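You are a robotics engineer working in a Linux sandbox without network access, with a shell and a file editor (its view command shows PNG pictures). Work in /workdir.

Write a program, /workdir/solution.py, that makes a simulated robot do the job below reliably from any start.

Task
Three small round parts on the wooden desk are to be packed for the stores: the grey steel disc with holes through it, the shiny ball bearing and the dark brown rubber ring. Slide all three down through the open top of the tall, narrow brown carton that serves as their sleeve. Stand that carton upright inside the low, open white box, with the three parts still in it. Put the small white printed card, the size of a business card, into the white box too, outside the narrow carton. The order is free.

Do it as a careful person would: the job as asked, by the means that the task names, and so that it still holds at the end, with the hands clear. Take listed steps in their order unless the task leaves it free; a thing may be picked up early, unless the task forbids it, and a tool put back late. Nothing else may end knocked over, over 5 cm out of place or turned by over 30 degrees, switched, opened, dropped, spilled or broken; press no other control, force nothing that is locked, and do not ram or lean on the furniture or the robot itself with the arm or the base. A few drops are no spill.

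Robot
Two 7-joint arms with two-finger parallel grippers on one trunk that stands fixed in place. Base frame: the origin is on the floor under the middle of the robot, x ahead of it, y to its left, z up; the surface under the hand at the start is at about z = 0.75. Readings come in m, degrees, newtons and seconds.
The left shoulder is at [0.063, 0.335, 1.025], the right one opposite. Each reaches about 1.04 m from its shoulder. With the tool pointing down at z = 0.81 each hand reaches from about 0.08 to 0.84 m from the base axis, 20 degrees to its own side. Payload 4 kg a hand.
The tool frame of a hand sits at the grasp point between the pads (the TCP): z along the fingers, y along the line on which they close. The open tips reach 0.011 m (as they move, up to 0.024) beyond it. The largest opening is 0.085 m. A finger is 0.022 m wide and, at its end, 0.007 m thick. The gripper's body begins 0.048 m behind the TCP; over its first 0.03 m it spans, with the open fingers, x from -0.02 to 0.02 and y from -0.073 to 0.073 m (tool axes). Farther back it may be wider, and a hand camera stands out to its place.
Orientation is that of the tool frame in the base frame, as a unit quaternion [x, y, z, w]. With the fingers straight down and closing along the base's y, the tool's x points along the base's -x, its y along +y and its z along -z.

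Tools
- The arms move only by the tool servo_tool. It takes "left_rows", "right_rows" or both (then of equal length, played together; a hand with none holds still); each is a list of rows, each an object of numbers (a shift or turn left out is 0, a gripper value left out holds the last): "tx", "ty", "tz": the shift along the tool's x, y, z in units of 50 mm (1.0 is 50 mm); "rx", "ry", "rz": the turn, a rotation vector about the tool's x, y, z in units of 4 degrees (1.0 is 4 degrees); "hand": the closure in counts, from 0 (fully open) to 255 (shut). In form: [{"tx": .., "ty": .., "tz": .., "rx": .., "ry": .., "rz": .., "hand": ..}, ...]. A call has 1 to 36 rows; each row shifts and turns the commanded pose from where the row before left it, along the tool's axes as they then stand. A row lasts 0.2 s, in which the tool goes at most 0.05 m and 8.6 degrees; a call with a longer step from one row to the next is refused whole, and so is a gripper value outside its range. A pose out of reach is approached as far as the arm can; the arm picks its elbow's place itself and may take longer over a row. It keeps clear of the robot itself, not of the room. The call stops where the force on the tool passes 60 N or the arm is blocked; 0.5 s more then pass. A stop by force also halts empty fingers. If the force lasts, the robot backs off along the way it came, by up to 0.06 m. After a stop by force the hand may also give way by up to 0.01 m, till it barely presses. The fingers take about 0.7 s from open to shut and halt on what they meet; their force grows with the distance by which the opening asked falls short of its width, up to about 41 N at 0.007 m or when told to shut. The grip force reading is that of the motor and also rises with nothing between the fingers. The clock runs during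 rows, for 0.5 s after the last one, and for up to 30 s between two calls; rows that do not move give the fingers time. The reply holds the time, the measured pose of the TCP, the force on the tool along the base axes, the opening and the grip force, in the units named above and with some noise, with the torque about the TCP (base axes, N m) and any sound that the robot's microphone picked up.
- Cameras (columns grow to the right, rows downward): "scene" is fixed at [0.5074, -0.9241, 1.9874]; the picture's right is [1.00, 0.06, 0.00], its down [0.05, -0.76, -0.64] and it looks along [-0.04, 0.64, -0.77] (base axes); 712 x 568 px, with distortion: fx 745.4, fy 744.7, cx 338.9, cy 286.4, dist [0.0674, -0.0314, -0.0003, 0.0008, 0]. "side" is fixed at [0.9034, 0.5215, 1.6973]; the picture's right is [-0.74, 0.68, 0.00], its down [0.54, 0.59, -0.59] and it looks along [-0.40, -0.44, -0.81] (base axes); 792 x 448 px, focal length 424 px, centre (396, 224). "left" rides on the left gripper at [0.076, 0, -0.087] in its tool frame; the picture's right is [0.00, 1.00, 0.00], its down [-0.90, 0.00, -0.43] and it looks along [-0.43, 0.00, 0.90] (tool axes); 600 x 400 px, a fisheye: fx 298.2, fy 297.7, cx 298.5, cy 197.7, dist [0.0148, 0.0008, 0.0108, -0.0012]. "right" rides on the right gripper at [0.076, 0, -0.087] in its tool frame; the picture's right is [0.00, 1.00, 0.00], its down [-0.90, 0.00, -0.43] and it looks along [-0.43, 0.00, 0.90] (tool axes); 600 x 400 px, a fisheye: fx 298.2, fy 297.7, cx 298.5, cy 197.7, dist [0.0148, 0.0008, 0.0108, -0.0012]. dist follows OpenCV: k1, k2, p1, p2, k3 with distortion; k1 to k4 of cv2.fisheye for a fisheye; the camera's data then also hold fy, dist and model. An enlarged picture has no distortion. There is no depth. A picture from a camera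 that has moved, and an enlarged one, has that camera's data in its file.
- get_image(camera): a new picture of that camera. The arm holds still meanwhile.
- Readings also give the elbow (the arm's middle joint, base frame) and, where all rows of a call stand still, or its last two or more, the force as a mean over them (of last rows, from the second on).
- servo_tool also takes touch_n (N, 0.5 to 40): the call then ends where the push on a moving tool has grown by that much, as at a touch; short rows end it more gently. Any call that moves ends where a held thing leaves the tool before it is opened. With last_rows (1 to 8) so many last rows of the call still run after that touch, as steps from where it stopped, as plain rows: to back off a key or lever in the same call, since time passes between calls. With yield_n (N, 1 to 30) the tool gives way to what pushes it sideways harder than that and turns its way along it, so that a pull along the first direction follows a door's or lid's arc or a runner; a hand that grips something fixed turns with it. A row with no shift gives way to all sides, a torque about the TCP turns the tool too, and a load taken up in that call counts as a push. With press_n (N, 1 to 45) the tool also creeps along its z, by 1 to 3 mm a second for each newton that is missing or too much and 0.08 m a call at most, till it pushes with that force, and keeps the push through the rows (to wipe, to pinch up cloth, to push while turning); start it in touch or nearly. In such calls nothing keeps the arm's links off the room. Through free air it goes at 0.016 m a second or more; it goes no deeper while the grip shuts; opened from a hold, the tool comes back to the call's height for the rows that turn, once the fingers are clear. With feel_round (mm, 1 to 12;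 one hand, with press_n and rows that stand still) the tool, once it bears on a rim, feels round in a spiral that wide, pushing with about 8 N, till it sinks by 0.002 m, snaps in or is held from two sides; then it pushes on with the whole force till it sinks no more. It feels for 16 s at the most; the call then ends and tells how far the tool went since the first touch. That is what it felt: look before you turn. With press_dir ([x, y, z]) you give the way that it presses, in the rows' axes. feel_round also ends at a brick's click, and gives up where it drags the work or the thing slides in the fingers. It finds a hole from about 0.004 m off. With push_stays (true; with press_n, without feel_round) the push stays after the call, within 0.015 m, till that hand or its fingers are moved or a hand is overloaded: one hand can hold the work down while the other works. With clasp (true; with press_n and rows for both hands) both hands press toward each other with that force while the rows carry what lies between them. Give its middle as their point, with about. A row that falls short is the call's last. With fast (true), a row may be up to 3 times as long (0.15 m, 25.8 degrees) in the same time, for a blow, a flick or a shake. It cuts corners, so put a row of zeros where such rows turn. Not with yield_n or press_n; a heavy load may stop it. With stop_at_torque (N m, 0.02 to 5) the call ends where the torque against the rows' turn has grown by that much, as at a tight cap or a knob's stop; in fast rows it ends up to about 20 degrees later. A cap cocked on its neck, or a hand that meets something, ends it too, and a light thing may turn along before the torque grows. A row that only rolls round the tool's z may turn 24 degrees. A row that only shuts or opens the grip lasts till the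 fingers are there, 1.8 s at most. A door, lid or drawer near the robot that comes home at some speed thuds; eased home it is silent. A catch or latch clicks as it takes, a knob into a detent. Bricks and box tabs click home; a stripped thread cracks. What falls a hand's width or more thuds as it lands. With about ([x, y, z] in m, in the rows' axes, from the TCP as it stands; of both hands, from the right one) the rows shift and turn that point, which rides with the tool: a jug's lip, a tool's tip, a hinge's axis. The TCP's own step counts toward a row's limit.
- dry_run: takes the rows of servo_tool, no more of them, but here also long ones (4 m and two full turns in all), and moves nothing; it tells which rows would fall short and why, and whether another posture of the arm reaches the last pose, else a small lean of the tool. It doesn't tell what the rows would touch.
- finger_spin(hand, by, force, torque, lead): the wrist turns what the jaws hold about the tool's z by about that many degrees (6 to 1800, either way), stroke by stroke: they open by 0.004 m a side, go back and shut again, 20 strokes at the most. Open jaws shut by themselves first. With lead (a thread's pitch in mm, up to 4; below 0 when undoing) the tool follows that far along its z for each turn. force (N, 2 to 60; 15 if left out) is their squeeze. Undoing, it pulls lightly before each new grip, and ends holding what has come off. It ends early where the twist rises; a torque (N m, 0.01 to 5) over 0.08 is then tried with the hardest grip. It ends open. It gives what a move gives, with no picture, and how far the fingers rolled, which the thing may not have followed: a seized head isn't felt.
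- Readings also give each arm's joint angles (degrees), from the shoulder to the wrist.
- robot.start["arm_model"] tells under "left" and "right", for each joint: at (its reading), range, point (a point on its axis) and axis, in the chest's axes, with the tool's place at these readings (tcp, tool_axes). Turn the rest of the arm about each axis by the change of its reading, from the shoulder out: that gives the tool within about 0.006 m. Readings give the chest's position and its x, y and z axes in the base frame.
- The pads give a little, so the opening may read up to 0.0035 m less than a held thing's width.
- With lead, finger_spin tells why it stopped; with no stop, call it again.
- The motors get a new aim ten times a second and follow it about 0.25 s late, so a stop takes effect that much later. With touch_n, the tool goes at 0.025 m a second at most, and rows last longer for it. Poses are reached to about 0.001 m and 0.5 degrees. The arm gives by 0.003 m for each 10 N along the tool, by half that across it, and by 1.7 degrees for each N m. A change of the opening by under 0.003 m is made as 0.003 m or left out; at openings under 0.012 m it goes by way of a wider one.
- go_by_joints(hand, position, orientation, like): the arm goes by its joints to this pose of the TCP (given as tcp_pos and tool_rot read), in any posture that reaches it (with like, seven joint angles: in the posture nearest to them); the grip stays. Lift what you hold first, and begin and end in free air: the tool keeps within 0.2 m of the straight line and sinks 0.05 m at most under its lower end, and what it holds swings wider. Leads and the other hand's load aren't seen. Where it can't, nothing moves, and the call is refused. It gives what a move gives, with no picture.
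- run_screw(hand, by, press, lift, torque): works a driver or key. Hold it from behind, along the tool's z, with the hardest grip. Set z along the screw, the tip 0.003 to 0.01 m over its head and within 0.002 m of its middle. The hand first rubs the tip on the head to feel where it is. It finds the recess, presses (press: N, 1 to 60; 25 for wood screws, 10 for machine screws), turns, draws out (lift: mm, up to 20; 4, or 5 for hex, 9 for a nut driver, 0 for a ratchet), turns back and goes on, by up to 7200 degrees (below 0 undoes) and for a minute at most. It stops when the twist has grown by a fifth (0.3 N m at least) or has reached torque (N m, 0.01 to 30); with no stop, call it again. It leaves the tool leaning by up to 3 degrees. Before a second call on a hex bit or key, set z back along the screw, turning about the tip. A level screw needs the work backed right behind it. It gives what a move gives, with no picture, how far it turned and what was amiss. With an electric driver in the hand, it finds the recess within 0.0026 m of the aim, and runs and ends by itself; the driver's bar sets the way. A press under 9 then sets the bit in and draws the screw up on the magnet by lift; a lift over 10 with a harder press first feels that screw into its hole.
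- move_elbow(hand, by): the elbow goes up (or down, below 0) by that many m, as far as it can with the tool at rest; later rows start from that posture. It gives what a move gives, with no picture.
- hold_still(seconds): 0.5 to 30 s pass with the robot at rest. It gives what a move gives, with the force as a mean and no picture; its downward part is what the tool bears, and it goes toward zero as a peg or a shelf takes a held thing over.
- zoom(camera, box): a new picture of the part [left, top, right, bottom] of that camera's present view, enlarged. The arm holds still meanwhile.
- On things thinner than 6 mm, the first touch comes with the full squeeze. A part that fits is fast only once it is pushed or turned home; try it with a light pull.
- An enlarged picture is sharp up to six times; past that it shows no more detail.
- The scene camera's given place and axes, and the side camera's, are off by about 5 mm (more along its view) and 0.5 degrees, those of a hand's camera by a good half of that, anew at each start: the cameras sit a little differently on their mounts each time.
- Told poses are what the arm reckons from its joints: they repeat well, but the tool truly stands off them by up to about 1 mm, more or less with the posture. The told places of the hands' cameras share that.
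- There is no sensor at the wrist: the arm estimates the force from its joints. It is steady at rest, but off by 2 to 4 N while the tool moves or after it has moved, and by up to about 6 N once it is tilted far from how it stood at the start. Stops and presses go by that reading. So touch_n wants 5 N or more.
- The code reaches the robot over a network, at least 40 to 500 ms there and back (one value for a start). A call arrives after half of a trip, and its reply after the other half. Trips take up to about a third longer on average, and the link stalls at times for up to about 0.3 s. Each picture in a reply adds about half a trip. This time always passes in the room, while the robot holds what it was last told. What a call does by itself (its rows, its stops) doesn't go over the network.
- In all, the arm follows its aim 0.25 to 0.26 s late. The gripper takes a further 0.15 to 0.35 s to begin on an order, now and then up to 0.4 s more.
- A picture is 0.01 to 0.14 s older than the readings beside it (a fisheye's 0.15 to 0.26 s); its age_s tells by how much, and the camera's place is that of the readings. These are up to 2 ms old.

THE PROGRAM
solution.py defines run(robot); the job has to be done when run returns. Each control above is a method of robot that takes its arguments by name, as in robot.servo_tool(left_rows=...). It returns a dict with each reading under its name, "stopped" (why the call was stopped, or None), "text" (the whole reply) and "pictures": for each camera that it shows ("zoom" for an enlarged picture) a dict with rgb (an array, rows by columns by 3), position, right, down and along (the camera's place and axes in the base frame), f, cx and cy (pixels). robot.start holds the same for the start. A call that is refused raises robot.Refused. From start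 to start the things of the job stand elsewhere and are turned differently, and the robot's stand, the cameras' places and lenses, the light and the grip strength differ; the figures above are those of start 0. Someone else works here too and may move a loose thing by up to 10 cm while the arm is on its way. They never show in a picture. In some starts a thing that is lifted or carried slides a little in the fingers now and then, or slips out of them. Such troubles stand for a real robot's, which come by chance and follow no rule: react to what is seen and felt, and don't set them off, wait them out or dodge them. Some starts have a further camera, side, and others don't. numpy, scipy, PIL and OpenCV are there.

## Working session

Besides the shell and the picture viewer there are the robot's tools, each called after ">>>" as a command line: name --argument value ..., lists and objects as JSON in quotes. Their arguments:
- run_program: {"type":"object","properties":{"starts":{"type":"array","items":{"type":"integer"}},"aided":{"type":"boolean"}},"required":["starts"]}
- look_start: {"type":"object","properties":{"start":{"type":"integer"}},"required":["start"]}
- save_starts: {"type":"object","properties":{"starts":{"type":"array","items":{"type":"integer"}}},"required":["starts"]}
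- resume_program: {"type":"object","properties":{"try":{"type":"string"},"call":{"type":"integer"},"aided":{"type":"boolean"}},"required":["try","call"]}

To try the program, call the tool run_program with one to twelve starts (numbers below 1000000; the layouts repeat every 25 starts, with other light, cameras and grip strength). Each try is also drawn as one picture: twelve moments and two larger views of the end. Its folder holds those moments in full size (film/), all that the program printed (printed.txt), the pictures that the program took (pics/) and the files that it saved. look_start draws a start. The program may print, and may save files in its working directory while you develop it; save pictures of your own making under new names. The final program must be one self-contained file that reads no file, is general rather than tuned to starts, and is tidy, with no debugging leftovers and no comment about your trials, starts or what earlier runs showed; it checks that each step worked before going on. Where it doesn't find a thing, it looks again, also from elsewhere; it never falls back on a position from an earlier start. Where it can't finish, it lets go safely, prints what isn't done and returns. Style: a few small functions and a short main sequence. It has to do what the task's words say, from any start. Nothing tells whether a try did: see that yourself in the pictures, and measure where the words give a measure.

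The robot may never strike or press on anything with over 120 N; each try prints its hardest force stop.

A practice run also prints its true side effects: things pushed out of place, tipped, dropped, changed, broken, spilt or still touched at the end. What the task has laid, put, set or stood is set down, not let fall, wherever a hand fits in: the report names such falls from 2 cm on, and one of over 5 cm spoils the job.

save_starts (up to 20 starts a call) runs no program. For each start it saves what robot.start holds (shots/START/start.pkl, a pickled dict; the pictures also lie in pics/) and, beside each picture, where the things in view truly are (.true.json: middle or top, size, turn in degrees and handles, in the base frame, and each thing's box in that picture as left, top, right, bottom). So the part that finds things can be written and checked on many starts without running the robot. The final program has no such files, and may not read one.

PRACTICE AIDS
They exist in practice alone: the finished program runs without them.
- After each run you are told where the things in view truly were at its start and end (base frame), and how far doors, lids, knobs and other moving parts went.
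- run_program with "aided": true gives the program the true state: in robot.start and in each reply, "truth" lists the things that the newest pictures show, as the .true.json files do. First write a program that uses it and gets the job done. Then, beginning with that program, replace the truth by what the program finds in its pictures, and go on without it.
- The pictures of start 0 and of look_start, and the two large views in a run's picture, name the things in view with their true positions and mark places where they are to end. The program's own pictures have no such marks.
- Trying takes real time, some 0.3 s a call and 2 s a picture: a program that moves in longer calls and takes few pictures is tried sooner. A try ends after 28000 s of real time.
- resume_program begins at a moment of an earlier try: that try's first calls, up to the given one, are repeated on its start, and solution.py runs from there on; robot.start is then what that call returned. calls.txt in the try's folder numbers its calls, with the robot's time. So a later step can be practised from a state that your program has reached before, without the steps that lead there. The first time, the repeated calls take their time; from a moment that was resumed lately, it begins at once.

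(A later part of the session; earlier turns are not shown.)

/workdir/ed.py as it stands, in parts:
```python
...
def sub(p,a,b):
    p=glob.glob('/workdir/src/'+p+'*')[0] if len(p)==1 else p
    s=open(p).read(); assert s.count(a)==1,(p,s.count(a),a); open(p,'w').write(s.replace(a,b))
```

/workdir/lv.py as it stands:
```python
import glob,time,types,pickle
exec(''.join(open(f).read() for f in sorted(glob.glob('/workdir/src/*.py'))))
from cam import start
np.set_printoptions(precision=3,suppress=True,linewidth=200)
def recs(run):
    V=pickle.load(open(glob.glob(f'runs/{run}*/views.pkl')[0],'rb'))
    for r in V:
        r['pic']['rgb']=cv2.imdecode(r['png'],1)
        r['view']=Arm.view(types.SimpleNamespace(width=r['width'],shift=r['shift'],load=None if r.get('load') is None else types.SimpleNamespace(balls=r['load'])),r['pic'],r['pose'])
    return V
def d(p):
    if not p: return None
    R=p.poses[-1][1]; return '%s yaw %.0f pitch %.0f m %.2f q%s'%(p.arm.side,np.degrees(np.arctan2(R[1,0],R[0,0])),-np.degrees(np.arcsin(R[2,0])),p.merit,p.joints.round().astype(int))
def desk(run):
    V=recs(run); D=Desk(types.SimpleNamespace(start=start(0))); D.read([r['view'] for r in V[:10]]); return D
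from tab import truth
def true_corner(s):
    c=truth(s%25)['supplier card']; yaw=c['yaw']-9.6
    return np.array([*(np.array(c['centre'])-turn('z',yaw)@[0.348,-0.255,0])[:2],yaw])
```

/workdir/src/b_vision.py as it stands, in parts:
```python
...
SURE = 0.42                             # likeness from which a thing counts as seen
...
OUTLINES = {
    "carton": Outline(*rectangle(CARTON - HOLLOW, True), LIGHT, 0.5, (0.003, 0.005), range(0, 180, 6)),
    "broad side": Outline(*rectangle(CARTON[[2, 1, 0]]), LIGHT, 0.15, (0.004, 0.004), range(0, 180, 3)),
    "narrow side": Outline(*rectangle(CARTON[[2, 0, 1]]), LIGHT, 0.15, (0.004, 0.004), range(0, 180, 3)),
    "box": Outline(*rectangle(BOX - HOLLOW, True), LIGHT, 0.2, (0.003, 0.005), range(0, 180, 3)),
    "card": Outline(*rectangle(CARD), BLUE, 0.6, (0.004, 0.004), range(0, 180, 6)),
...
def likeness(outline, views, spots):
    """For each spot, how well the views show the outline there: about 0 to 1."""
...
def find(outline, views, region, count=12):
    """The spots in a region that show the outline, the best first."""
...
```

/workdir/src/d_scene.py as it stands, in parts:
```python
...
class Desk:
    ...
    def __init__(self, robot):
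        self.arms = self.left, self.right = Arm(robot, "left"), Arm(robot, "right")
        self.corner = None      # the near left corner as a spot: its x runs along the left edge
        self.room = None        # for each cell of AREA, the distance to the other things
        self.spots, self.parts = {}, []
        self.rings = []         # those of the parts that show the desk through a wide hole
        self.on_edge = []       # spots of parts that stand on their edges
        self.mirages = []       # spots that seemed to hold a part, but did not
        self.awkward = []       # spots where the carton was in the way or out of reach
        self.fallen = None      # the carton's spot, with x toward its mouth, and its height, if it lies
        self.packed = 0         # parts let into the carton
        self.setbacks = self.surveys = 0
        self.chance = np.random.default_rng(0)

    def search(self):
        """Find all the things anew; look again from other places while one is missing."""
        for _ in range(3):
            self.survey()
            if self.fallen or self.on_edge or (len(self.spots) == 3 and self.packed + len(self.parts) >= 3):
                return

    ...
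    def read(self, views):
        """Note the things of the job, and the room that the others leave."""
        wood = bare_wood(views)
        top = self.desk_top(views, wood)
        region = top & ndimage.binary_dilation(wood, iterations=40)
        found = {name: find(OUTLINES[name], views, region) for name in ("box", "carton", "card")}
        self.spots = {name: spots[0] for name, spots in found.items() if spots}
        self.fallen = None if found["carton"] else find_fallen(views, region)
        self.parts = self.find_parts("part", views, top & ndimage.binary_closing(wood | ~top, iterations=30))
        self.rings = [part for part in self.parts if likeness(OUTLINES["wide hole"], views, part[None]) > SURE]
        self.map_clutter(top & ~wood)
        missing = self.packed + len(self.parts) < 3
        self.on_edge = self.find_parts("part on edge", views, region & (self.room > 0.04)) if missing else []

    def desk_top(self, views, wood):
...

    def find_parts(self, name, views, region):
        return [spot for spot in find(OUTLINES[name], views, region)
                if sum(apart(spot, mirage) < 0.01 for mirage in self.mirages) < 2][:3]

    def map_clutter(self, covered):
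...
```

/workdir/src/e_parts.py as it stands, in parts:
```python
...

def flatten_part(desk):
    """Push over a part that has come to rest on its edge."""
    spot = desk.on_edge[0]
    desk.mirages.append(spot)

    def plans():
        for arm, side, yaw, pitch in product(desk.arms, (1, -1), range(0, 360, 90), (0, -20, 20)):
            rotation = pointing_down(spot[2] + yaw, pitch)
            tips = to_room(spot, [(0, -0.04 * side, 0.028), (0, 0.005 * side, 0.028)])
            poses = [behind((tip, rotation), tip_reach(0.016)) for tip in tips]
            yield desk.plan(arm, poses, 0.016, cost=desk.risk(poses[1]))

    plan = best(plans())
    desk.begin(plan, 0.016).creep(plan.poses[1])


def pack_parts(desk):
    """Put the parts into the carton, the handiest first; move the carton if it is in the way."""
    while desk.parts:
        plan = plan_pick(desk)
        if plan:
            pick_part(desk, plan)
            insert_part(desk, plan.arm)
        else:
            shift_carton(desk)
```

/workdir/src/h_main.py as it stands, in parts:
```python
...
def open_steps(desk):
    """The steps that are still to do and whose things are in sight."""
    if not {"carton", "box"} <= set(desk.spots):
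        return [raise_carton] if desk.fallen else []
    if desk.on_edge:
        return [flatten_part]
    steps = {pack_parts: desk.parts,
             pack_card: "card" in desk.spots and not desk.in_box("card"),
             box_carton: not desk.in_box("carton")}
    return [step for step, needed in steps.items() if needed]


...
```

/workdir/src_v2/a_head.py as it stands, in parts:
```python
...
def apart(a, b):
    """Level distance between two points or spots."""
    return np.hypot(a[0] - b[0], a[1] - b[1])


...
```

```bash
cd /workdir && cat src/c_arm.py src/f_carton.py
```

```text
# ---------------------------------------------------------------- arms

TRAVEL = DESK + 0.37                    # height at which the hands go from place to place
OPEN = 0.0855
UPPER_ARM, FOREARM, HAND = 0.4208, 0.3143, 0.3095
SWIVELS = np.arange(-60, 61, 10)        # how far the elbow may swing to either side
CAMERA = np.array([0.076, 0, -0.087])   # the hand camera's place and axes in the tool frame
CAMERA_DOWN, CAMERA_ALONG = np.array([-0.9, 0, -0.43]), np.array([-0.43, 0, 0.9])


def in_the_way(width, load=()):
    """Balls round what blocks a hand camera's view: the fingers and their load."""
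    hand = hand_balls(width)
    return np.array([*hand[hand[:, 2] > -0.09], *load])


def peeks(pose, balls, name, spot):
    """Poses beside a given one from which the camera sees a thing's outline past the balls."""
    points = to_room(spot, OUTLINES[name].points.reshape(-1, 3))
    for heading in range(0, 360, 45):
        for distance in (0.06, 0.09, 0.12, 0.15):
            position = pose[0] + turn("z", spot[2] + heading) @ [distance, 0, 0]
            rays = (points - position) @ pose[1] - CAMERA
            rays /= np.linalg.norm(rays, axis=1, keepdims=True)
            miss = np.linalg.norm(np.cross(rays[:, None], balls[:, :3] - CAMERA), axis=-1) - balls[:, 3]
            framed = (np.abs(rays @ CAMERA_DOWN) < 0.55) & (rays @ CAMERA_ALONG > 0.6)
            if np.mean(framed & (miss.min(1) > 0.004)) > 0.75:
                yield position, pose[1]
                break


@dataclass
class Load:
    """A thing in a hand: a pose in which to set it down, and balls round it in the tool frame."""
    name: str
    rest: tuple
    balls: tuple = ()


class Arm:
    """One arm with its gripper and camera. A pose is (position, rotation matrix) of the tool."""

    def __init__(self, robot, side):
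        self.robot, self.side = robot, side
        self.sign = 1 if side == "left" else -1
        self.senses = [-self.sign, 1, self.sign, 1, self.sign, 1, self.sign]
        model = robot.start["arm_model"][side]
        self.limits = np.array(model["range"])
        self.shoulder = np.add(robot.start["chest position"], model["point"][1])
        self.shift = None       # correction of the camera's place
        self.parked = False
        self.load = None
        self.note(robot.start)

    def note(self, reply, aim=None):
        """Take over the readings; rows count from the last aim as long as that was reached."""
        self.pose = (np.array(reply[f"{self.side}_tcp_pos"]),
                     Rotation.from_quat(reply[f"{self.side}_tool_rot"]).as_matrix())
        self.joints = np.array(reply[f"{self.side}_joint angles"])
        self.width = reply[f"{self.side}_width"]
        self.squeeze = reply[f"{self.side}_finger_force"]
        reached = aim and not reply["stopped"] and np.linalg.norm(aim[0] - self.pose[0]) < 0.003
        self.aim = aim if reached else self.pose
        return reply

    def play(self, rows, aim, **options):
        self.parked = False
        return self.note(self.robot.servo_tool(**{f"{self.side}_rows": rows}, **options), aim)

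    def rows(self, poses):
        rows = []
        for (p0, r0), (p1, r1) in zip([self.aim] + poses, poses):
            row = np.r_[(p1 - p0) @ r0 / 0.05, Rotation.from_matrix(r0.T @ r1).as_rotvec(True) / 4]
            rows.append(dict(zip(("tx", "ty", "tz", "rx", "ry", "rz"), row.tolist())))
        return rows

    def steer(self, pose, step, swing, **options):
        """Go straight to a pose; returns why the way ended early, or None."""
        way = between(self.aim, pose, step, swing)
        for first in range(0, len(way), 36):
            poses = way[first:first + 36]
            stopped = self.play(self.rows(poses), poses[-1], **options)["stopped"]
            if stopped:
                return stopped
        return "it fell short" if np.linalg.norm(pose[0] - self.pose[0]) > 0.012 else None

    def move(self, pose, step=0.03, swing=6):
        stopped = self.steer(pose, step, swing)
        self.check_load()
        if stopped and "left the tool" in stopped:
            stopped = self.steer(pose, step, swing)
        if stopped:
            raise Setback(f"the {self.side} hand did not arrive: {stopped}")

    def creep(self, pose):
        """Go slowly, and no farther than to a touch; returns the distance still left."""
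        self.steer(pose, 0.004, 2, touch_n=7)
        return np.linalg.norm(pose[0] - self.pose[0])

    def swing(self, pose, joints, splits=2):
        """Rise, and go by the joints to a pose in free air; by halves if the way is too long."""
        self.rise()
        self.parked = False
        try:
            reply = self.robot.go_by_joints(
                hand=self.side, position=pose[0].tolist(), like=joints.tolist(),
                orientation=Rotation.from_matrix(pose[1]).as_quat().tolist())
        except self.robot.Refused:
            if not splits:
                raise
            half = (self.joints + joints) / 2
            self.swing(self.aloft(self.pose_at(half)), half, splits - 1)
            return self.swing(pose, joints, splits - 1)
        self.note(reply, pose)
        self.check_load()
        if reply["stopped"]:
            raise Setback(f"the {self.side} arm was stopped: {reply['stopped']}")

    def rise(self):
        if self.pose[0][2] < TRAVEL - 0.02:
            self.move(self.aloft(self.aim))

    def aloft(self, pose):
        """The pose at travel height over this one, drawn in as far as the arm's reach asks."""
        position = np.array([*pose[0][:2], max(TRAVEL, pose[0][2])])
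        wrist = position - HAND * pose[1][:, 2] - self.shoulder
        room = np.sqrt((0.95 * (UPPER_ARM + FOREARM)) ** 2 - wrist[2] ** 2)
        position[:2] -= wrist[:2] * max(0, 1 - room / np.linalg.norm(wrist[:2]))
        return position, pose[1]

    def grip(self, width):
        self.play([{"hand": float(np.clip(255 * (1 - width / OPEN), 0, 255))}], self.aim)

    def grip_gently(self, width):
        """Shut in small steps on a frail thing of about this width, till the fingers feel it."""
        for opening in np.arange(width + 0.007, width - 0.011, -0.0033):
            self.grip(opening)
            if self.squeeze > 4.5:
                return

    def release(self, width):
        self.check_load()
        self.load = None
        self.grip(width)

    def check_load(self):
        if self.load and not self.feels_something():
            name, self.load = self.load.name, None
            raise Setback(f"the {name} is not in the {self.side} hand")

    def feels_something(self):
        return self.width > 0.0004 and self.squeeze > 2

    def picture(self):
        self.play([{}], self.aim)
        return self.robot.get_image(camera=self.side)["pictures"][self.side], self.pose

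    def view(self, picture, pose):
        hidden = in_the_way(self.width, self.load.balls if self.load else ())
        return View(picture, pose[1] @ self.shift, placed(hidden, pose))

    def look(self):
        return self.view(*self.picture())

    def slack(self, joints):
        """For each posture, how far its joints stay from their stops and from a straight wrist."""
        slack = np.minimum(joints - self.limits[:, 0], self.limits[:, 1] - joints).min((0, 2))
        return np.minimum(slack, joints[..., 5].min(0) - 8)

    def can_follow(self, poses):
        """Whether the arm can go straight on through the poses from the posture that it has."""
        fan = self.postures(through([self.aim] + poses))
        if fan is None:
            return False
        akin = np.abs(fan[0][0] - self.joints)[:, 4:].max(1) < 25
        return bool(np.any(self.slack(fan[0])[akin] > 12))

    def pose_at(self, joints):
        angles = joints * self.senses
        upper = turn("ZYZ", angles[:3])
        lower = upper @ turn("y", angles[3])
        flange = lower @ turn("ZYZ", angles[4:])
        return self.shoulder + (UPPER_ARM * upper + FOREARM * lower + HAND * flange) @ UP, flange * [-1, -1, 1]

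    def postures(self, poses):
        """Joint angles [pose, swivel, joint] and elbows [pose, swivel]; None if out of reach."""
        reach = np.array([p - HAND * r[:, 2] for p, r in poses])[:, None] - self.shoulder
        length = np.linalg.norm(reach, axis=-1, keepdims=True)
        if length.max() > UPPER_ARM + FOREARM - 0.01 or length.min() < 0.26:
            return None
        along = reach / length
        aside = np.cross(UP, along) / np.linalg.norm(along[..., :2], axis=-1, keepdims=True)
        swivel = np.radians(SWIVELS)[:, None]
        out = np.cos(swivel) * np.cross(along, aside) + np.sin(swivel) * aside
        lift = np.arccos((UPPER_ARM ** 2 + length ** 2 - FOREARM ** 2) / (2 * UPPER_ARM * length))
        upper = np.cos(lift) * along + np.sin(lift) * out
        lower = (reach - UPPER_ARM * upper) / FOREARM
        hinge = np.cross(out, along)
        frames = [np.stack([np.cross(hinge, z), hinge, z], -1) for z in (upper, lower)]
        flange = np.array([r * [-1, -1, 1] for _, r in poses])[:, None]
        shoulder, wrist = twists(frames[0]), twists(np.swapaxes(frames[1], -1, -2) @ flange)
        leans_back = (upper * along)[..., :2].sum(-1) < 0
        shoulder[leans_back] = shoulder[leans_back] * [1, -1, 1] + [180, 0, 180]
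        bend = np.degrees(np.arccos((upper * lower).sum(-1, keepdims=True)))
        joints = wrap(np.concatenate([shoulder, bend, wrist], -1) * self.senses)
        return np.unwrap(joints, period=360, axis=0), self.shoulder + UPPER_ARM * upper


def twists(frames):
    """The z-y-z angles of rotation matrices."""
    return np.degrees(np.stack([np.arctan2(frames[..., 1, 2], frames[..., 0, 2]),
                                np.arccos(np.clip(frames[..., 2, 2], -1, 1)),
                                np.arctan2(frames[..., 2, 1], -frames[..., 2, 0])], -1))


# ---------------------------------------------------------------- the carton

SAG = 0.042                             # how far the carton can slide down between the pads
OVER_DESK = SAG + 0.02                  # lifts that clear the desk and the white box even then
OVER_BOX = OVER_DESK + BOX[2]


def carton_pose(spot, yaw, pitch, floor=0.0):
    """The pose that holds the standing carton just under its rim, clear of the knuckles."""
    depth = np.interp(abs(pitch), (15, 45), (0.02, 0.006))
    return to_room(spot, (floor + CARTON[2] - depth) * UP), pointing_down(spot[2] + yaw, pitch)


def carton_balls(pose):
    """Balls round the carton that hangs upright from a hand in this pose, in the tool frame."""
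    return np.c_[np.outer(np.linspace(0.005, 0.125, 5), -UP) @ pose[1], np.full(5, 0.046)]


def plan_carry(desk, goal):
    """The best plan to carry the carton upright to a spot, with its grasp and its turn there; or None."""
    options, carton, box = [], desk.spots["carton"], desk.spots["box"]
    boxed = apart(goal, box) < BOX[0] / 2
    grasps = product(range(0, 360, 90), (0, -15, 15, -30, 30, -45))
    lifts = [OVER_BOX] if boxed else [OVER_DESK, OVER_BOX]
    for arm, flip, (yaw, pitch), lift in product(desk.arms, (0, 180), grasps, lifts):
        start, end = (carton_pose(spot, yaw, pitch) for spot in (carton, goal + flip * UP))
        halts = [above(end, lift)]
        if boxed:
            halts += peeks(halts[0], in_the_way(CARTON[0], carton_balls(end)), "box", box)
        for halt in halts:
            poses = [above(start, 0.1), start, above(start, lift), halt, above(end, lift), end]
            feet = np.array([position for position, _ in through(poses[2:5])]) - (0.1 + SAG) * UP
            cost = (abs(pitch) / 45 + abs(wrap(goal[2] + flip - carton[2])) / 200 + (yaw % 180 == 0)
                    + 4 * (apart(start[0], halt[0]) + apart(halt[0], end[0]))
                    + 15 * lift - 80 * min(desk.clutter_gaps(feet).min(), 0.055)
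                    + (1.5 if halt is halts[0] else desk.risk(halt)))
            plan = desk.gaps(feet, ["carton"]).min() > 0.055 and desk.plan(arm, poses, OPEN, ["carton"], cost)
            if plan:
                options.append((plan, (yaw, pitch), flip * UP))
    return max(options, key=lambda option: option[0].merit, default=None)


def grasp_carton(arm, pose, width):
    """Come down round the carton's mouth and shut the fingers gently on it."""
    arm.move(above(pose, 0.05), 0.015)
    if arm.creep(pose) > 0.004:
        raise Setback("the fingers met the carton's rim")
    arm.grip_gently(width)


def pick_carton(desk, plan, grasp):
    """Take the carton by its top and carry it to where the plan looks ahead."""
    arm = desk.begin(plan, OPEN)
    desk.update("carton", arm.look())
    pose = carton_pose(desk.spots["carton"], *grasp)
    grasp_carton(arm, pose, CARTON[0 if grasp[0] % 180 else 1])
    del desk.spots["carton"]
    arm.load = Load("carton", pose, carton_balls(pose))
    arm.check_load()
    arm.move(at_height(pose, plan.poses[3][0][2]), 0.015)
    arm.move(plan.poses[3], 0.025, 5)
    return arm


def stand_carton(desk, arm, grasp, spot, floor):
    """Lower the held carton till it stands, let go, and see that it stays upright there."""
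    pose = carton_pose(spot, *grasp, floor)
    hover = at_height(pose, arm.aim[0][2])
    arm.move(hover, 0.02, 4)
    if arm.creep(above(pose, -0.003)) > SAG + 0.008:
        arm.move(hover, 0.01)
        raise Setback("the carton came down on something")
    arm.release(OPEN)
    arm.move(above(pose, 0.1), 0.015)
    desk.spots["carton"] = spot
    desk.update("carton", arm.look(), rise=floor)


def free_spots(desk, skip=()):
    """Spots with room all round that both hands reach, off the card's way to the edge; the best first."""
    points = AREA[::10, ::10].reshape(-1, 3) + DESK * UP
    room = np.minimum(desk.gaps(points, ["chair", *skip]), desk.bare_room(points))
    if "card" in desk.spots and not desk.in_box("card"):
        for point in np.linspace(desk.spots["card"], desk.corner, 10):
            room = np.minimum(room, apart(points.T, point) - 0.03)
    merit = np.minimum(room, 0.14) - 0.2 * apart(points.T, (0.7, 0.05))
    return points[np.argsort(-merit)[:60]] * [1, 1, 0]


def shift_carton(desk):
    """Stand the carton on a free spot that has not been tried, with its broad side to the robot."""
    desk.awkward.append(desk.spots["carton"])
    for spot in free_spots(desk, ["carton"]):
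        carry = min(apart(spot, tried) for tried in desk.awkward) > 0.03 and plan_carry(desk, spot)
        if carry:
            plan, grasp, flip = carry
            return stand_carton(desk, pick_carton(desk, plan, grasp), grasp, spot + flip, 0.0)
    raise Setback("the carton has no better place to stand")


def box_carton(desk):
    """Stand the carton in the half of the white box that the card leaves free."""
    card = desk.spots.get("card", desk.spots["box"])
    end = -np.copysign(0.033, to_local(desk.spots["box"], card)[1])

    def place():
        return np.array([*to_room(desk.spots["box"], [0, end, 0])[:2], desk.spots["box"][2] + 90])

    carry = plan_carry(desk, place())
    if carry is None:
        return shift_carton(desk)
    plan, grasp, flip = carry
    arm = pick_carton(desk, plan, grasp)
    if apart(arm.aim[0], place()) > 0.03:
        desk.update("box", arm.look())
    stand_carton(desk, arm, grasp, place() + flip, WALL)


def plan_raise(desk):
    """A plan to take the lying carton by its mouth and tip it up, drawing its foot over the desk."""
    spot, height = desk.fallen
    toward = (free_spots(desk)[0] - spot) * [1, 1, 0]
    hands = [(0, pitch) for pitch in range(0, 46, 15)] + [(180, -pitch) for pitch in range(15, 61, 15)]

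    def plans():
        for hand, pull, twist in product(hands, (0, 0.5, 1), range(-150, 151, 30)):
            poses, feet = [], []
            for share in np.linspace(0, 1, 7):
                place = spot + share * (pull * toward + twist * UP)
                carton = turn("ZY", (place[2], -90 * share))
                hinge = to_room(place, [share * height - CARTON[2] / 2, 0, 0.004 * share])
                feet.append(hinge + carton @ [0.02, 0, height / 2])
                poses.append((hinge + carton @ [CARTON[2] - 0.012, 0, height - 0.022],
                              carton @ pointing_down(*hand)))
            if desk.gaps(np.array(feet[2:])).min() > 0.04 and desk.bare_room(feet[-1])[0] > 0.04:
                cost = pull + abs(twist) / 90 + abs(abs(hand[1]) - 45) / 30
                yield from (desk.plan(arm, [above(poses[0], 0.1), *poses], cost=cost) for arm in desk.arms)

    return best(plans())


def raise_carton(desk):
    """Stand the carton up again where it has fallen over."""
    plan = plan_raise(desk)
    arm, upright = desk.begin(plan, OPEN), above(plan.poses[-1], -0.006)
    grasp_carton(arm, plan.poses[1], CARTON[:2].sum() - desk.fallen[1])
    arm.load = Load("carton", plan.poses[1])
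    for pose in plan.poses[2:]:
        arm.move(pose, 0.01, 4)
    arm.creep(upright)
    arm.release(OPEN)
    arm.move(above(upright, 0.1), 0.015)
    print("The carton had fallen over: a part that rolled off the desk would go unnoticed.")
```

```bash
cd /workdir && cat src/g_card.py; cat dbg.py; cat ed.py; diff -r src src_v2 | head -5
```

```text
# ---------------------------------------------------------------- the card

SLANT = 30                              # the card sticks out over the left edge at this angle
INSET = 0.011                           # with its middle this far from the edge
BITE = 0.02                             # how much of it the pads take
END_GRIP = np.array([0.009, CARD[1] / 2 - BITE + tip_reach(0), 0])      # TCPs in the card's frame
SIDE_GRIP = np.array([BITE - CARD[0] / 2 - tip_reach(0), -0.008, 0])


def level(heading):
    """Tool orientation with the fingers level along a heading, one over the other."""
    return pointing_down(heading + 90, 0, -90)


def edge_spot(desk, inset):
    return np.array([*to_room(desk.corner, [0.085, -inset, 0])[:2], desk.corner[2] + SLANT])


def plan_slide(desk, goal):
    """A stroke with two fingertips on the card that brings it nearer to a spot."""
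    card = desk.spots["card"].copy()
    card[2] = goal[2] + wrap(card[2] - goal[2], 180)
    strokes = np.ceil(max(apart(card, goal) / 0.2, abs(card[2] - goal[2]) / 45, 0.1))

    def plans(end):
        for arm, yaw, pitch in product(desk.arms, range(-90, 91, 30), (0, -15, -25, -35)):
            poses = []
            for spot in (card, end):
                rotation = pointing_down(spot[2] + yaw, pitch)
                tip = rotation @ [0.011 * np.sign(pitch), 0, tip_reach(0.016)]
                poses.append((to_room(spot, [0, -0.012, CARD[2]]) - tip, rotation))
            yield desk.plan(arm, [above(poses[0], 0.07), *poses], 0.016,
                            cost=abs(pitch) / 60 + abs(yaw) / 200 + arm.parked)

    for detour in (0, 25, -25, 50, -50, 75, -75, 100, -100):
        end = card + turn("z", detour) @ (goal - card) / strokes
        way = np.linspace(card, end, 9)[2:] * [1, 1, 0] + DESK * UP
        room = min(desk.gaps(way).min(), desk.clutter_gaps(way).min() + 0.02,
                   desk.bare_room(end)[0] + 0.01 if detour else 1)
        plan = best(plans(end)) if room > 0.055 else None
        if plan:
            return plan, end
    return None, None


def reach_card(desk, plan):
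    """Bring the fingertips to just over the card; returns whether it shows under them."""
    arm = desk.begin(plan, 0.016)
    if arm.creep(above(plan.poses[1], 0.006)) > 0.004:
        raise Setback("the hand met something on its way to the card")
    return refine(replace(OUTLINES["card"], step=0.3, least=2), [arm.look()], desk.spots["card"])[1] > SURE


def slide_card(desk, plan, end):
    """Press the fingertips on the card, draw it along and look where it has got to."""
    arm, card, (_, start, finish) = plan.arm, desk.spots["card"], plan.poses
    if not reach_card(desk, plan):
        sight_card(desk, [arm])
        if apart(card, desk.spots["card"]) > 0.008:
            return
        reach_card(desk, plan)
    press = dict(press_n=9, press_dir=(-UP @ start[1]).tolist())
    arm.play([{}] * 6, None, push_stays=True, **press)
    target = np.array([*finish[0][:2], arm.pose[0][2]]), finish[1]
    arm.play([{}] + arm.rows(between(arm.aim, target, 0.0065, 2)), None, **press)
    arm.steer(above(arm.aim, 0.02), 0.004, 2)
    arm.aim = arm.pose
    desk.spots["card"] = end
    sight_card(desk, [arm])


def sight_card(desk, arms):
    """Look closely at the card, and at the desk's edge if that is near."""
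    view = desk.look_at(to_room(desk.spots["card"], [0, 0, 0]), arms, -0.02)
    desk.update("card", view, radius=0.12)
    if apart(desk.spots["card"], edge_spot(desk, INSET)) < 0.07:
        corner, score = comb(OUTLINES["edge"], view, desk.corner, (0, 0.013, 2))
        if score > SURE:
            desk.corner = corner


def overhang_card(desk):
    """Slide the card till one end sticks out over the desk's left edge."""
    sight_card(desk, desk.arms)
    for _ in range(12):
        card, goal = desk.spots["card"], edge_spot(desk, INSET)
        twist = abs(wrap(card[2] - goal[2], 180))
        if abs(to_local(desk.corner, card)[1] + INSET) < 0.003 and apart(card, goal) < 0.02 and twist < 6:
            return
        if apart(card, goal) > 0.06 or twist > 15:
            goal = edge_spot(desk, 0.04)
        plan, end = plan_slide(desk, goal)
        if plan:
            slide_card(desk, plan, end)
        else:
            shift_carton(desk)
    raise Setback("the card could not be slid to the edge")


def take_card(desk, arm, pose, length):
    """Creep round the card and shut the fingers gently on it; back off if they don't feel it."""
    before = arm.aim
    if arm.creep(pose) < 0.004:
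        arm.grip(0.012)
        arm.grip(0)
    if not arm.feels_something() or arm.width > 0.004:
        arm.grip(0.025)
        arm.move(before, 0.01)
        raise Setback(f"the {arm.side} hand missed the card")
    lean = pointing_down(0, 0, -30 * arm.sign)
    edge = to_room(free_spots(desk)[0], 0.002 * UP), lean
    arm.load = Load("card", behind(edge, tip_reach(0) - BITE + length))


def pinch_card(desk):
    """Take the overhanging end by its faces with the left hand and lift the card in over the desk."""
    card = desk.spots["card"].copy()
    card[2] = desk.corner[2] + SLANT + wrap(card[2] - desk.corner[2] - SLANT, 180)
    pose = to_room(card, END_GRIP + CARD[2] * UP), level(card[2] - 90)
    before = behind(pose, 0.04)
    arm = desk.begin(desk.plan(desk.left, [above(before, 0.1), before, pose], 0.025), 0.025)
    arm.move(before, 0.015)
    take_card(desk, arm, pose, CARD[1])
    del desk.spots["card"]
    arm.move(above(pose, 0.015), 0.008)
    arm.move(above(behind(pose, -0.065), 0.08), 0.02)


def plan_hand_over(desk):
    """Plans for both hands to meet over bare desk, the card tilted up toward the right one."""
    options = []
    for x, y, yaw, height in product((0.17, 0.22), (0.2, 0.1, 0), (25, 40), (0.15, 0.22, 0.32)):
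        middle = np.array([to_room(desk.corner, [x, y - desk.corner[1], 0])[0], y, DESK + height])
        card = turn("ZY", (yaw, 55))
        offer = middle + card @ END_GRIP, card @ level(-90)
        take = middle + card @ SIDE_GRIP, card @ level(0) * [-1, -1, 1]
        pair = [desk.plan(desk.left, [offer, behind(offer, 0.08)], 0.025, cost=5 * height),
                desk.plan(desk.right, [behind(take, 0.045), take], 0.025)]
        if all(pair) and min(desk.clearance([offer, take], 0.025)) > 0.05:
            options.append(pair)
    if not options:
        raise Setback("the hands have no room to meet")
    return max(options, key=lambda pair: pair[0].merit + pair[1].merit)


def hand_over(desk):
    """Pass the card to the right hand, which takes it by a long side."""
    offer, take = plan_hand_over(desk)
    left = desk.begin(offer)
    take_card(desk, desk.begin(take, 0.025, alone=False), take.poses[1], CARD[0])
    left.release(0.025)
    left.move(offer.poses[1], 0.015)


def plan_lay(desk):
    """Stand the card's free edge near one end of the box, leaning toward the middle."""
    def plans():
        for end, lean, pitch in product((0, 180), (20, 28, 36), (0, -10, 10)):
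            for flip in ([1, 1, 1], [-1, -1, 1]):
                spot = desk.spots["box"] + end * UP
                rotation = pointing_down(spot[2], 0, -lean) @ turn("y", pitch) * flip
                edge = rotation @ [0, 0, tip_reach(0) - BITE + CARD[0]]
                height = WALL + 0.003 + CARD[1] / 2 * abs(rotation[2, 0])
                pose = to_room(spot, [0, 0.014 - BOX[1] / 2, height]) - edge, rotation
                yield desk.plan(desk.right, [above(pose, 0.12), pose], 0.014,
                                cost=abs(pitch) / 10 - lean / 40)

    return best(plans())


def lay_card(desk):
    """Set the card's edge on the box's floor, and let it down off the lower finger."""
    plan, planned = plan_lay(desk), desk.spots["box"]
    arm = desk.begin(plan, alone=False)
    desk.update("box", arm.look())
    pose = plan.poses[1][0] + (desk.spots["box"] - planned) * [1, 1, 0], plan.poses[1][1]
    arm.move(above(pose, 0.08), 0.015)
    if arm.creep(pose) > 0.015:
        arm.move(plan.poses[0], 0.015)
        raise Setback("the card did not reach the box's floor")
    arm.release(0.014)
    arm.creep(behind(arm.aim, 0.03))
    desk.peer_into_box()
    if not desk.in_box("card"):
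        raise Setback("the card is not to be seen in the box")


def pack_card(desk):
    if plan_lay(desk) is None:
        shift_carton(desk)
    overhang_card(desk)
    pinch_card(desk)
    hand_over(desk)
    lay_card(desk)




# ======== development wrapper
import sys as _s, time as _t, pickle as _pk, traceback as _tb
_log = open('log.txt', 'w'); _T = {}; _now = [0, 0]; _views = []
np.set_printoptions(precision=3, suppress=True, linewidth=220)
def _p(*a): print('[%d %.0fs]' % tuple(_now), *a, file=_log, flush=True)
class _R:
    def __init__(s, r): s.r = r; s.start = r.start; s.Refused = r.Refused; s.last = r.start; s.tr(r.start)
    def tr(s, rep):
        for t in rep.get('truth') or []:
            if 'centre' in t and t['name'] in ('narrow carton', 'small white box', 'supplier card', 'threading die', 'ball bearing', 'oil seal'):
                o = _T.get(t['name']); _T[t['name']] = t
                if o and (np.linalg.norm(np.subtract(o['centre'], t['centre'])) > 0.0025 or abs(o.get('tilt', 0) - t.get('tilt', 0)) > 2):
                    x = ''
                    for side in ('left', 'right'):
                        d = Rotation.from_quat(s.last[side + '_tool_rot']).inv().apply(np.subtract(t['centre'], s.last[side + '_tcp_pos']))
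                        if np.linalg.norm(d) < 0.11: x += ' in %s tool %s' % (side, (d * 1000).round(1))
                    _p('      TRUTH', t['name'], t['centre'], 'yaw', t.get('yaw'), 'tilt', t.get('tilt'), x)
    def __getattr__(s, n):
        def f(**k):
            try: rep = getattr(s.r, n)(**k)
            except s.r.Refused as e: _p('REFUSED', n, e, np.round(k.get('like', 0))); raise
            _now[0] += 1; _now[1] = rep.get('time', _now[1])
            if 'left_tcp_pos' in rep:
                s.last = rep; side = k.get('hand') or ('left' if 'left_rows' in k else 'right')
                if k.get(side + '_rows') != [{}]:
                    _p('   .', n[:5], side, len(k.get(side + '_rows', [])), rep[side + '_tcp_pos'], 'f', rep[side + '_ft_force'], 'w', rep[side + '_width'], rep[side + '_finger_force'], 'q', np.round(rep[side + '_joint angles']).astype(int), rep.get('heard', ''))
                if rep.get('heard'): _p('HEARD', rep['heard'])
            if rep['stopped']: _p('STOPPED', rep['stopped'][:150])
            s.tr(rep); return rep
        return f
def _wrap(name, owner=None):
    g = getattr(owner, name) if owner else globals()[name]
    def f(*a, **k):
        _p('>', name, *[x for x in a if isinstance(x, (str, int))]); return g(*a, **k)
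    setattr(owner, name, f) if owner else globals().__setitem__(name, f)
for _n in 'pick_part insert_part shift_carton box_carton pick_carton stand_carton slide_card pinch_card hand_over lay_card raise_carton flatten_part set_down'.split():
    if _n in globals(): _wrap(_n)
_wrap('survey', Desk)
_low0 = Desk.low_way
def _low(s, plan):
    w = _low0(s, plan); _p('LOWWAY', plan.arm.load.name, w and round(w[0][0][2] - DESK, 3)); return w
Desk.low_way = _low
_cp0 = confirm_part
def confirm_part(view, e):
    s = _cp0(view, e); c = [_T[n] for n in ('threading die', 'ball bearing', 'oil seal') if n in _T]; x = ''
    if c and s is not None:
        c = min(c, key=lambda t: apart(t['centre'], s)); x = 'err %s %s' % (c['name'][-4:], ((s[:2] - c['centre'][:2]) * 1000).round(1))
    _p('FIND near part 1', '' if s is None else str(s) + x); return s
_find0 = find
def find(outline, views, region, *a):
    r = _find0(outline, views, region, *a)
    name = [n for n, o in OUTLINES.items() if o.points.shape == outline.points.shape and np.allclose(o.points[..., :2], outline.points[..., :2])]
    name = name[0] if name else '?'
    tn = {'carton': ['narrow carton'], 'box': ['small white box'], 'card': ['supplier card'], 'part': ['threading die', 'ball bearing', 'oil seal']}.get(name, [])
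    o = []
    for s in r:
        c = [_T[n] for n in tn if n in _T]; x = ''
        if c:
            c = min(c, key=lambda t: apart(t['centre'], s)); x = 'err %s %s %.1f' % (c['name'][-4:], ((s[:2] - c['centre'][:2]) * 1000).round(1), wrap(s[2] - c['yaw'], 180) * (name != 'part'))
        o.append('%s %.2f %s' % (s, likeness(outline, views, s[None])[0], x))
    _p('FIND', name, len(views), '|'.join(o)); return r
_view0 = Arm.view
def _view(s, picture, pose, **k):
    _views.append(dict(call=_now[0], side=s.side, pic={a: b for a, b in picture.items() if a != 'rgb'}, png=cv2.imencode('.png', picture['rgb'])[1], pose=pose, width=s.width, shift=s.shift, load=s.load and s.load.balls, truth=dict(_T), stack=[f.name for f in _tb.extract_stack()]))
    return _view0(s, picture, pose, **k)
Arm.view = _view
_init0 = Setback.__init__
def _init(s, *a): _p('SETBACK', *a); Exception.__init__(s, *a)
Setback.__init__ = _init
_run0 = run
def run(robot):
    try: _run0(_R(robot))
    except Exception: _p('CRASH', _tb.format_exc()); print(_tb.format_exc()[-80:])
    _p('cpu', _t.process_time()); _pk.dump(_views, open('views.pkl', 'wb'))
import glob
def sub(p,a,b):
    p=glob.glob('/workdir/src/'+p+'*')[0] if len(p)==1 else p
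    s=open(p).read(); assert s.count(a)==1,(p,s.count(a),a); open(p,'w').write(s.replace(a,b))
diff -r src/b_vision.py src_v2/b_vision.py
88,89d87
<     "broad side": Outline(*rectangle(CARTON[[2, 1, 0]]), LIGHT, 0.15, (0.004, 0.004), range(0, 180, 3)),
<     "narrow side": Outline(*rectangle(CARTON[[2, 0, 1]]), LIGHT, 0.15, (0.004, 0.004), range(0, 180, 3)),
93,94d90
```

```bash
cd /workdir && cp -r src src_v3_onedge && python3 - <<'E'
from ed import sub
import re
sub('d','''        self.on_edge = []       # spots of parts that stand on their edges\n''','')
sub('d','if self.fallen or self.on_edge or (','if self.fallen or (')
sub('d','''        self.parts = self.find_parts("part", views, top & ndimage.binary_closing(wood | ~top, iterations=30))
        self.rings = [part for part in self.parts if likeness(OUTLINES["wide hole"], views, part[None]) > SURE]
        self.map_clutter(top & ~wood)
        missing = self.packed + len(self.parts) < 3
        self.on_edge = self.find_parts("part on edge", views, region & (self.room > 0.04)) if missing else []
''','''        self.find_parts(views, top & ndimage.binary_closing(wood | ~top, iterations=30))
        self.map_clutter(top & ~wood)
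''')
sub('d','''    def find_parts(self, name, views, region):
        return [spot for spot in find(OUTLINES[name], views, region)
                if sum(apart(spot, mirage) < 0.01 for mirage in self.mirages) < 2][:3]
''','''    def find_parts(self, views, region):
        self.parts = [spot for spot in find(OUTLINES["part"], views, region)
                      if sum(apart(spot, mirage) < 0.01 for mirage in self.mirages) < 2][:3]
        self.rings = [part for part in self.parts if likeness(OUTLINES["wide hole"], views, part[None]) > SURE]
''')
s=open('src/b_vision.py').read()
s=re.sub(r'    "part on edge".*\n','',s); open('src/b_vision.py','w').write(s)
s=open('src/e_parts.py').read()
a=s.index('def flatten_part'); b=s.index('def pack_parts'); open('src/e_parts.py','w').write(s[:a]+s[b:])
sub('h','''    if desk.on_edge:
        return [flatten_part]
''','')
E
bash mk.sh && grep -n "on_edge\|flatten" src/*.py; cat sim.py | head -60; nproc
```

```text
# planner-only dry simulation on true layouts, optionally with one thing displaced
import sys
from lv import *
import lv
G=lv.__dict__
D0=desk('012_start54'); C0=true_corner(54)
class Ref(Exception): pass
def simulate(s,seed=None,verbose=False):
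    T=truth(s); W={n:np.array([*T[n]['centre'][:2],T[n]['yaw']]) for n in ('narrow carton','small white box','supplier card','threading die','ball bearing','oil seal')}
    D=Desk(types.SimpleNamespace(start=start(s),Refused=Ref)); D.corner=true_corner(s); log=[]
    D.room=ndimage.map_coordinates(D0.room,np.moveaxis((to_room(C0,to_local(D.corner,AREA))-AREA[0,0])/CELL,-1,0)[:2],order=1,mode='nearest')
    rad=dict(zip(W,(.04,.085,.045,.022,.022,.022)))
    if seed is not None:
        rng=np.random.default_rng(seed*100+s)
        while 1:
            n=rng.choice(list(W)) if seed<10 else 'supplier card'; p=W[n]+turn('z',rng.uniform(0,360))@[rng.uniform(.04,.1),0,0]+[0,0,rng.uniform(-20,20)]
            if all(apart(p,W[m])>rad[n]+rad[m]+.01 for m in W if m!=n) and to_local(D.corner,p)[0]>rad[n] and D.clutter_gaps(p[None]*[1,1,0])[0]>rad[n]*(1 if seed<10 else .3): W[n]=p; log.append('moved '+n[-6:]); break
    if seed and seed>=20:
        D.spots={'carton':W['narrow carton'],'box':W['small white box']}
        while 1:
            p=np.array([*to_room(D.corner,[rng.uniform(.03,.42),-rng.uniform(.02,1.0),0])[:2],rng.uniform(0,180)])
            c=to_room(p,np.array(list(product(np.linspace(-.5,.5,5),np.linspace(-.5,.5,5),[0])))*CARD)
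            if D.gaps(c).min()>0 and D.bare_room(p)[0]>0.02 and p[1]>W['small white box'][1]-.05 and D.gaps(c).min()<0.07: W['supplier card']=p; break
    D.spots=dict(zip(('carton','box','card'),W.values())); D.parts=list(W.values())[3:]
    if seed and seed>=20: D.parts=[]
    D.rings=D.parts[2:]
    def steer(a,pose,*x,**k):
        f=a.postures(through([a.aim,pose]))
        if f is None: log.append('UNREACH')
        else:
            i=np.abs(f[0][0]-a.joints).max(1).argmin(); a.joints=f[0][-1,i]
        a.aim=a.pose=pose; a.parked=False
    def swing(a,pose,j,*x):
        if a.load: log.append('swing-'+a.load.name)
        a.aim=a.pose=pose; a.joints=j; a.parked=False
    def grip(a,w): a.width=max(w,.001); a.squeeze=10
    Arm.steer=steer; Arm.swing=swing; Arm.grip=grip; Arm.look=lambda a:None; Arm.play=lambda *a,**k:None
    Desk.peer_into_box=lambda d:d.spots.update(card=np.array([*d.right.aim[0][:2],0])*0.2+0.8*d.spots['box'])
    G['confirm']=lambda n,v,e,**k:e; G['confirm_part']=lambda v,e:e; G['comb']=lambda *a:(0,0); G['refine']=lambda *a:(0,1); G['find']=lambda *a:[]
    sc=G.setdefault('sc0',G['shift_carton']); G['shift_carton']=lambda d,*a:(log.append('shift%d'%len(d.parts)),sc(d,*a))
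    ps=G.setdefault('ps0',G['slide_card']); G['slide_card']=lambda d,*a:(log.append('s'),ps(d,*a))
    pp=G.setdefault('pp0',G['pick_part']); G['pick_part']=lambda d,p:(log.append('%s%.0f'%(p.arm.side[0],-np.degrees(np.arcsin(p.poses[0][1][2,0])))),pp(d,p))
    pc=G.setdefault('pc0',G['pick_carton']); G['pick_carton']=lambda d,p,g:(log.append('c%d%s'%(g[1],'nopeek' if apart(p.poses[3][0],p.poses[4][0])<.01 and apart(p.poses[4][0],d.spots['box'])<.06 else '')),pc(d,p,g))[1]
    b0=G.setdefault('b0',Desk.begin)
    def begin(d,p,*a,**k):
        if p and d.clearance(through(p.poses),a[0] if a else p.arm.width)[1]<0: log.append('clutter%.0f'%(1000*d.clearance(through(p.poses),a[0] if a else p.arm.width)[1]))
        return b0(d,p,*a,**k)
    Desk.begin=begin; t=time.time()
    try:
        for _ in range(4): [f(D) for f in G['open_steps'](D)]
        if G['open_steps'](D): log.append('FAIL open')
    except Setback as e:
        import traceback; log.append('FAIL %s %s'%([f.name for f in traceback.extract_tb(e.__traceback__)][2:],e)); log.append(str(D.spots)+str(D.parts))
    print(s,seed,'%.0fs'%(time.time()-t),*log,flush=True); return D
if __name__=='__main__':
    for seed in sys.argv[1:]:
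        for s in range(25): simulate(s,None if seed=='n' else int(seed))
2
```

```bash
cd /workdir && (timeout 560 python3 sim.py n > /tmp/s_n.txt 2>&1 & timeout 560 python3 sim.py 1 > /tmp/s_1.txt 2>&1; wait); cat /tmp/s_n.txt /tmp/s_1.txt
```

```text
0 None 4s r10 r30 swing-part r10 s s s c-45nopeek
1 None 5s l10 r10 shift1 c-30 l20 swing-part s s s c-30
2 None 6s l10 r20 r-0 s s s c0
3 None 5s l10 swing-part shift2 c30 l20 swing-part l10 swing-part s s s c-15
4 None 5s l10 l10 l10 s s s c-15
5 None 4s r10 r30 swing-part r10 s s s c-15
6 None 5s l10 l30 swing-part l-0 s s s c15
7 None 5s l10 l-10 r-0 s s s swing-card c-15
8 None 6s l10 l30 l10 s s s c0
9 None 5s l10 swing-part shift2 c-30 r10 swing-part l10 s s s c-15
10 None 4s r30 r30 clutter-5 l20 swing-part s s s c-15
11 None 6s l10 l-0 l10 s s s c0
12 None 4s r20 r20 r10 s s s c-30
13 None 4s r20 r20 l10 swing-part s s s c-15
14 None 5s l10 r10 l-0 swing-part s s s c-30
15 None 5s l10 l10 r-10 s s s c-15
16 None 5s l-0 r10 r10 s s s c-15
17 None 5s r10 swing-part l10 l20 swing-part s s s c-30
18 None 3s l-0 l-0 l30 swing-part s s s swing-card c-15
19 None 3s r10 swing-part r-10 r20 swing-part s s s swing-card c-30nopeek
20 None 5s l20 l30 swing-part l10 s s s c0
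21 None 6s shift3 c-45 UNREACH l10 l20 r10 s s s c-30nopeek
22 None 5s r-10 swing-part shift2 c-15 l20 l10 s s s swing-card c0
23 None 5s l10 l10 l20 swing-part s s s c-30
24 None 4s l20 swing-part r10 l20 s s s c-15
0 1 4s moved earing r10 r30 swing-part r10 s s s c-45nopeek
1 1 5s moved r card l10 r10 shift1 c-30 l10 swing-part s s s c-15
2 1 6s moved r card l10 r20 r-0 s s s c0
3 1 4s moved ng die l10 swing-part l20 clutter-22 swing-part l10 swing-part s s s c-30
4 1 5s moved l seal l10 l10 r10 s s s c-15
5 1 4s moved te box r10 r30 swing-part r10 s s s c-15
6 1 5s moved ng die l10 swing-part l30 swing-part l-0 s s s c15
7 1 6s moved carton l10 l-10 r-0 swing-part s s s swing-card c0
8 1 6s moved l seal l10 l30 l10 s s s c0
9 1 5s moved ng die r-20 swing-part shift2 c-30 r10 swing-part l10 s s s c-15
10 1 4s moved l seal r30 r30 clutter-5 l20 swing-part s s s c-15
11 1 6s moved r card l10 l-0 l10 s s s c0
12 1 4s moved te box r20 r20 r10 s s s c-30
13 1 4s moved te box r20 r20 l10 swing-part s s s c-15
14 1 4s moved carton l10 r10 l-0 swing-part s s s c-30
15 1 5s moved ng die r10 l10 r-10 s s s c-15
16 1 6s moved l seal l-0 r10 r-0 s s s c-15
17 1 4s moved carton r-0 swing-part l10 swing-part l20 swing-part s s s c-30
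18 1 3s moved l seal l-0 l-0 l30 swing-part s s s swing-card c-15
19 1 3s moved r card r10 swing-part r-10 r20 swing-part s s s swing-card c-30nopeek
20 1 5s moved te box l20 l30 swing-part l10 s s s c0
21 1 6s moved te box shift3 c-30 UNREACH l10 l10 r10 s s s c-15
22 1 5s moved carton r10 swing-part l-10 l10 s s s swing-card c-30
23 1 4s moved carton r10 l10 r30 swing-part s s s c-30
24 1 4s moved earing l20 swing-part r10 l20 s s s c-15
```

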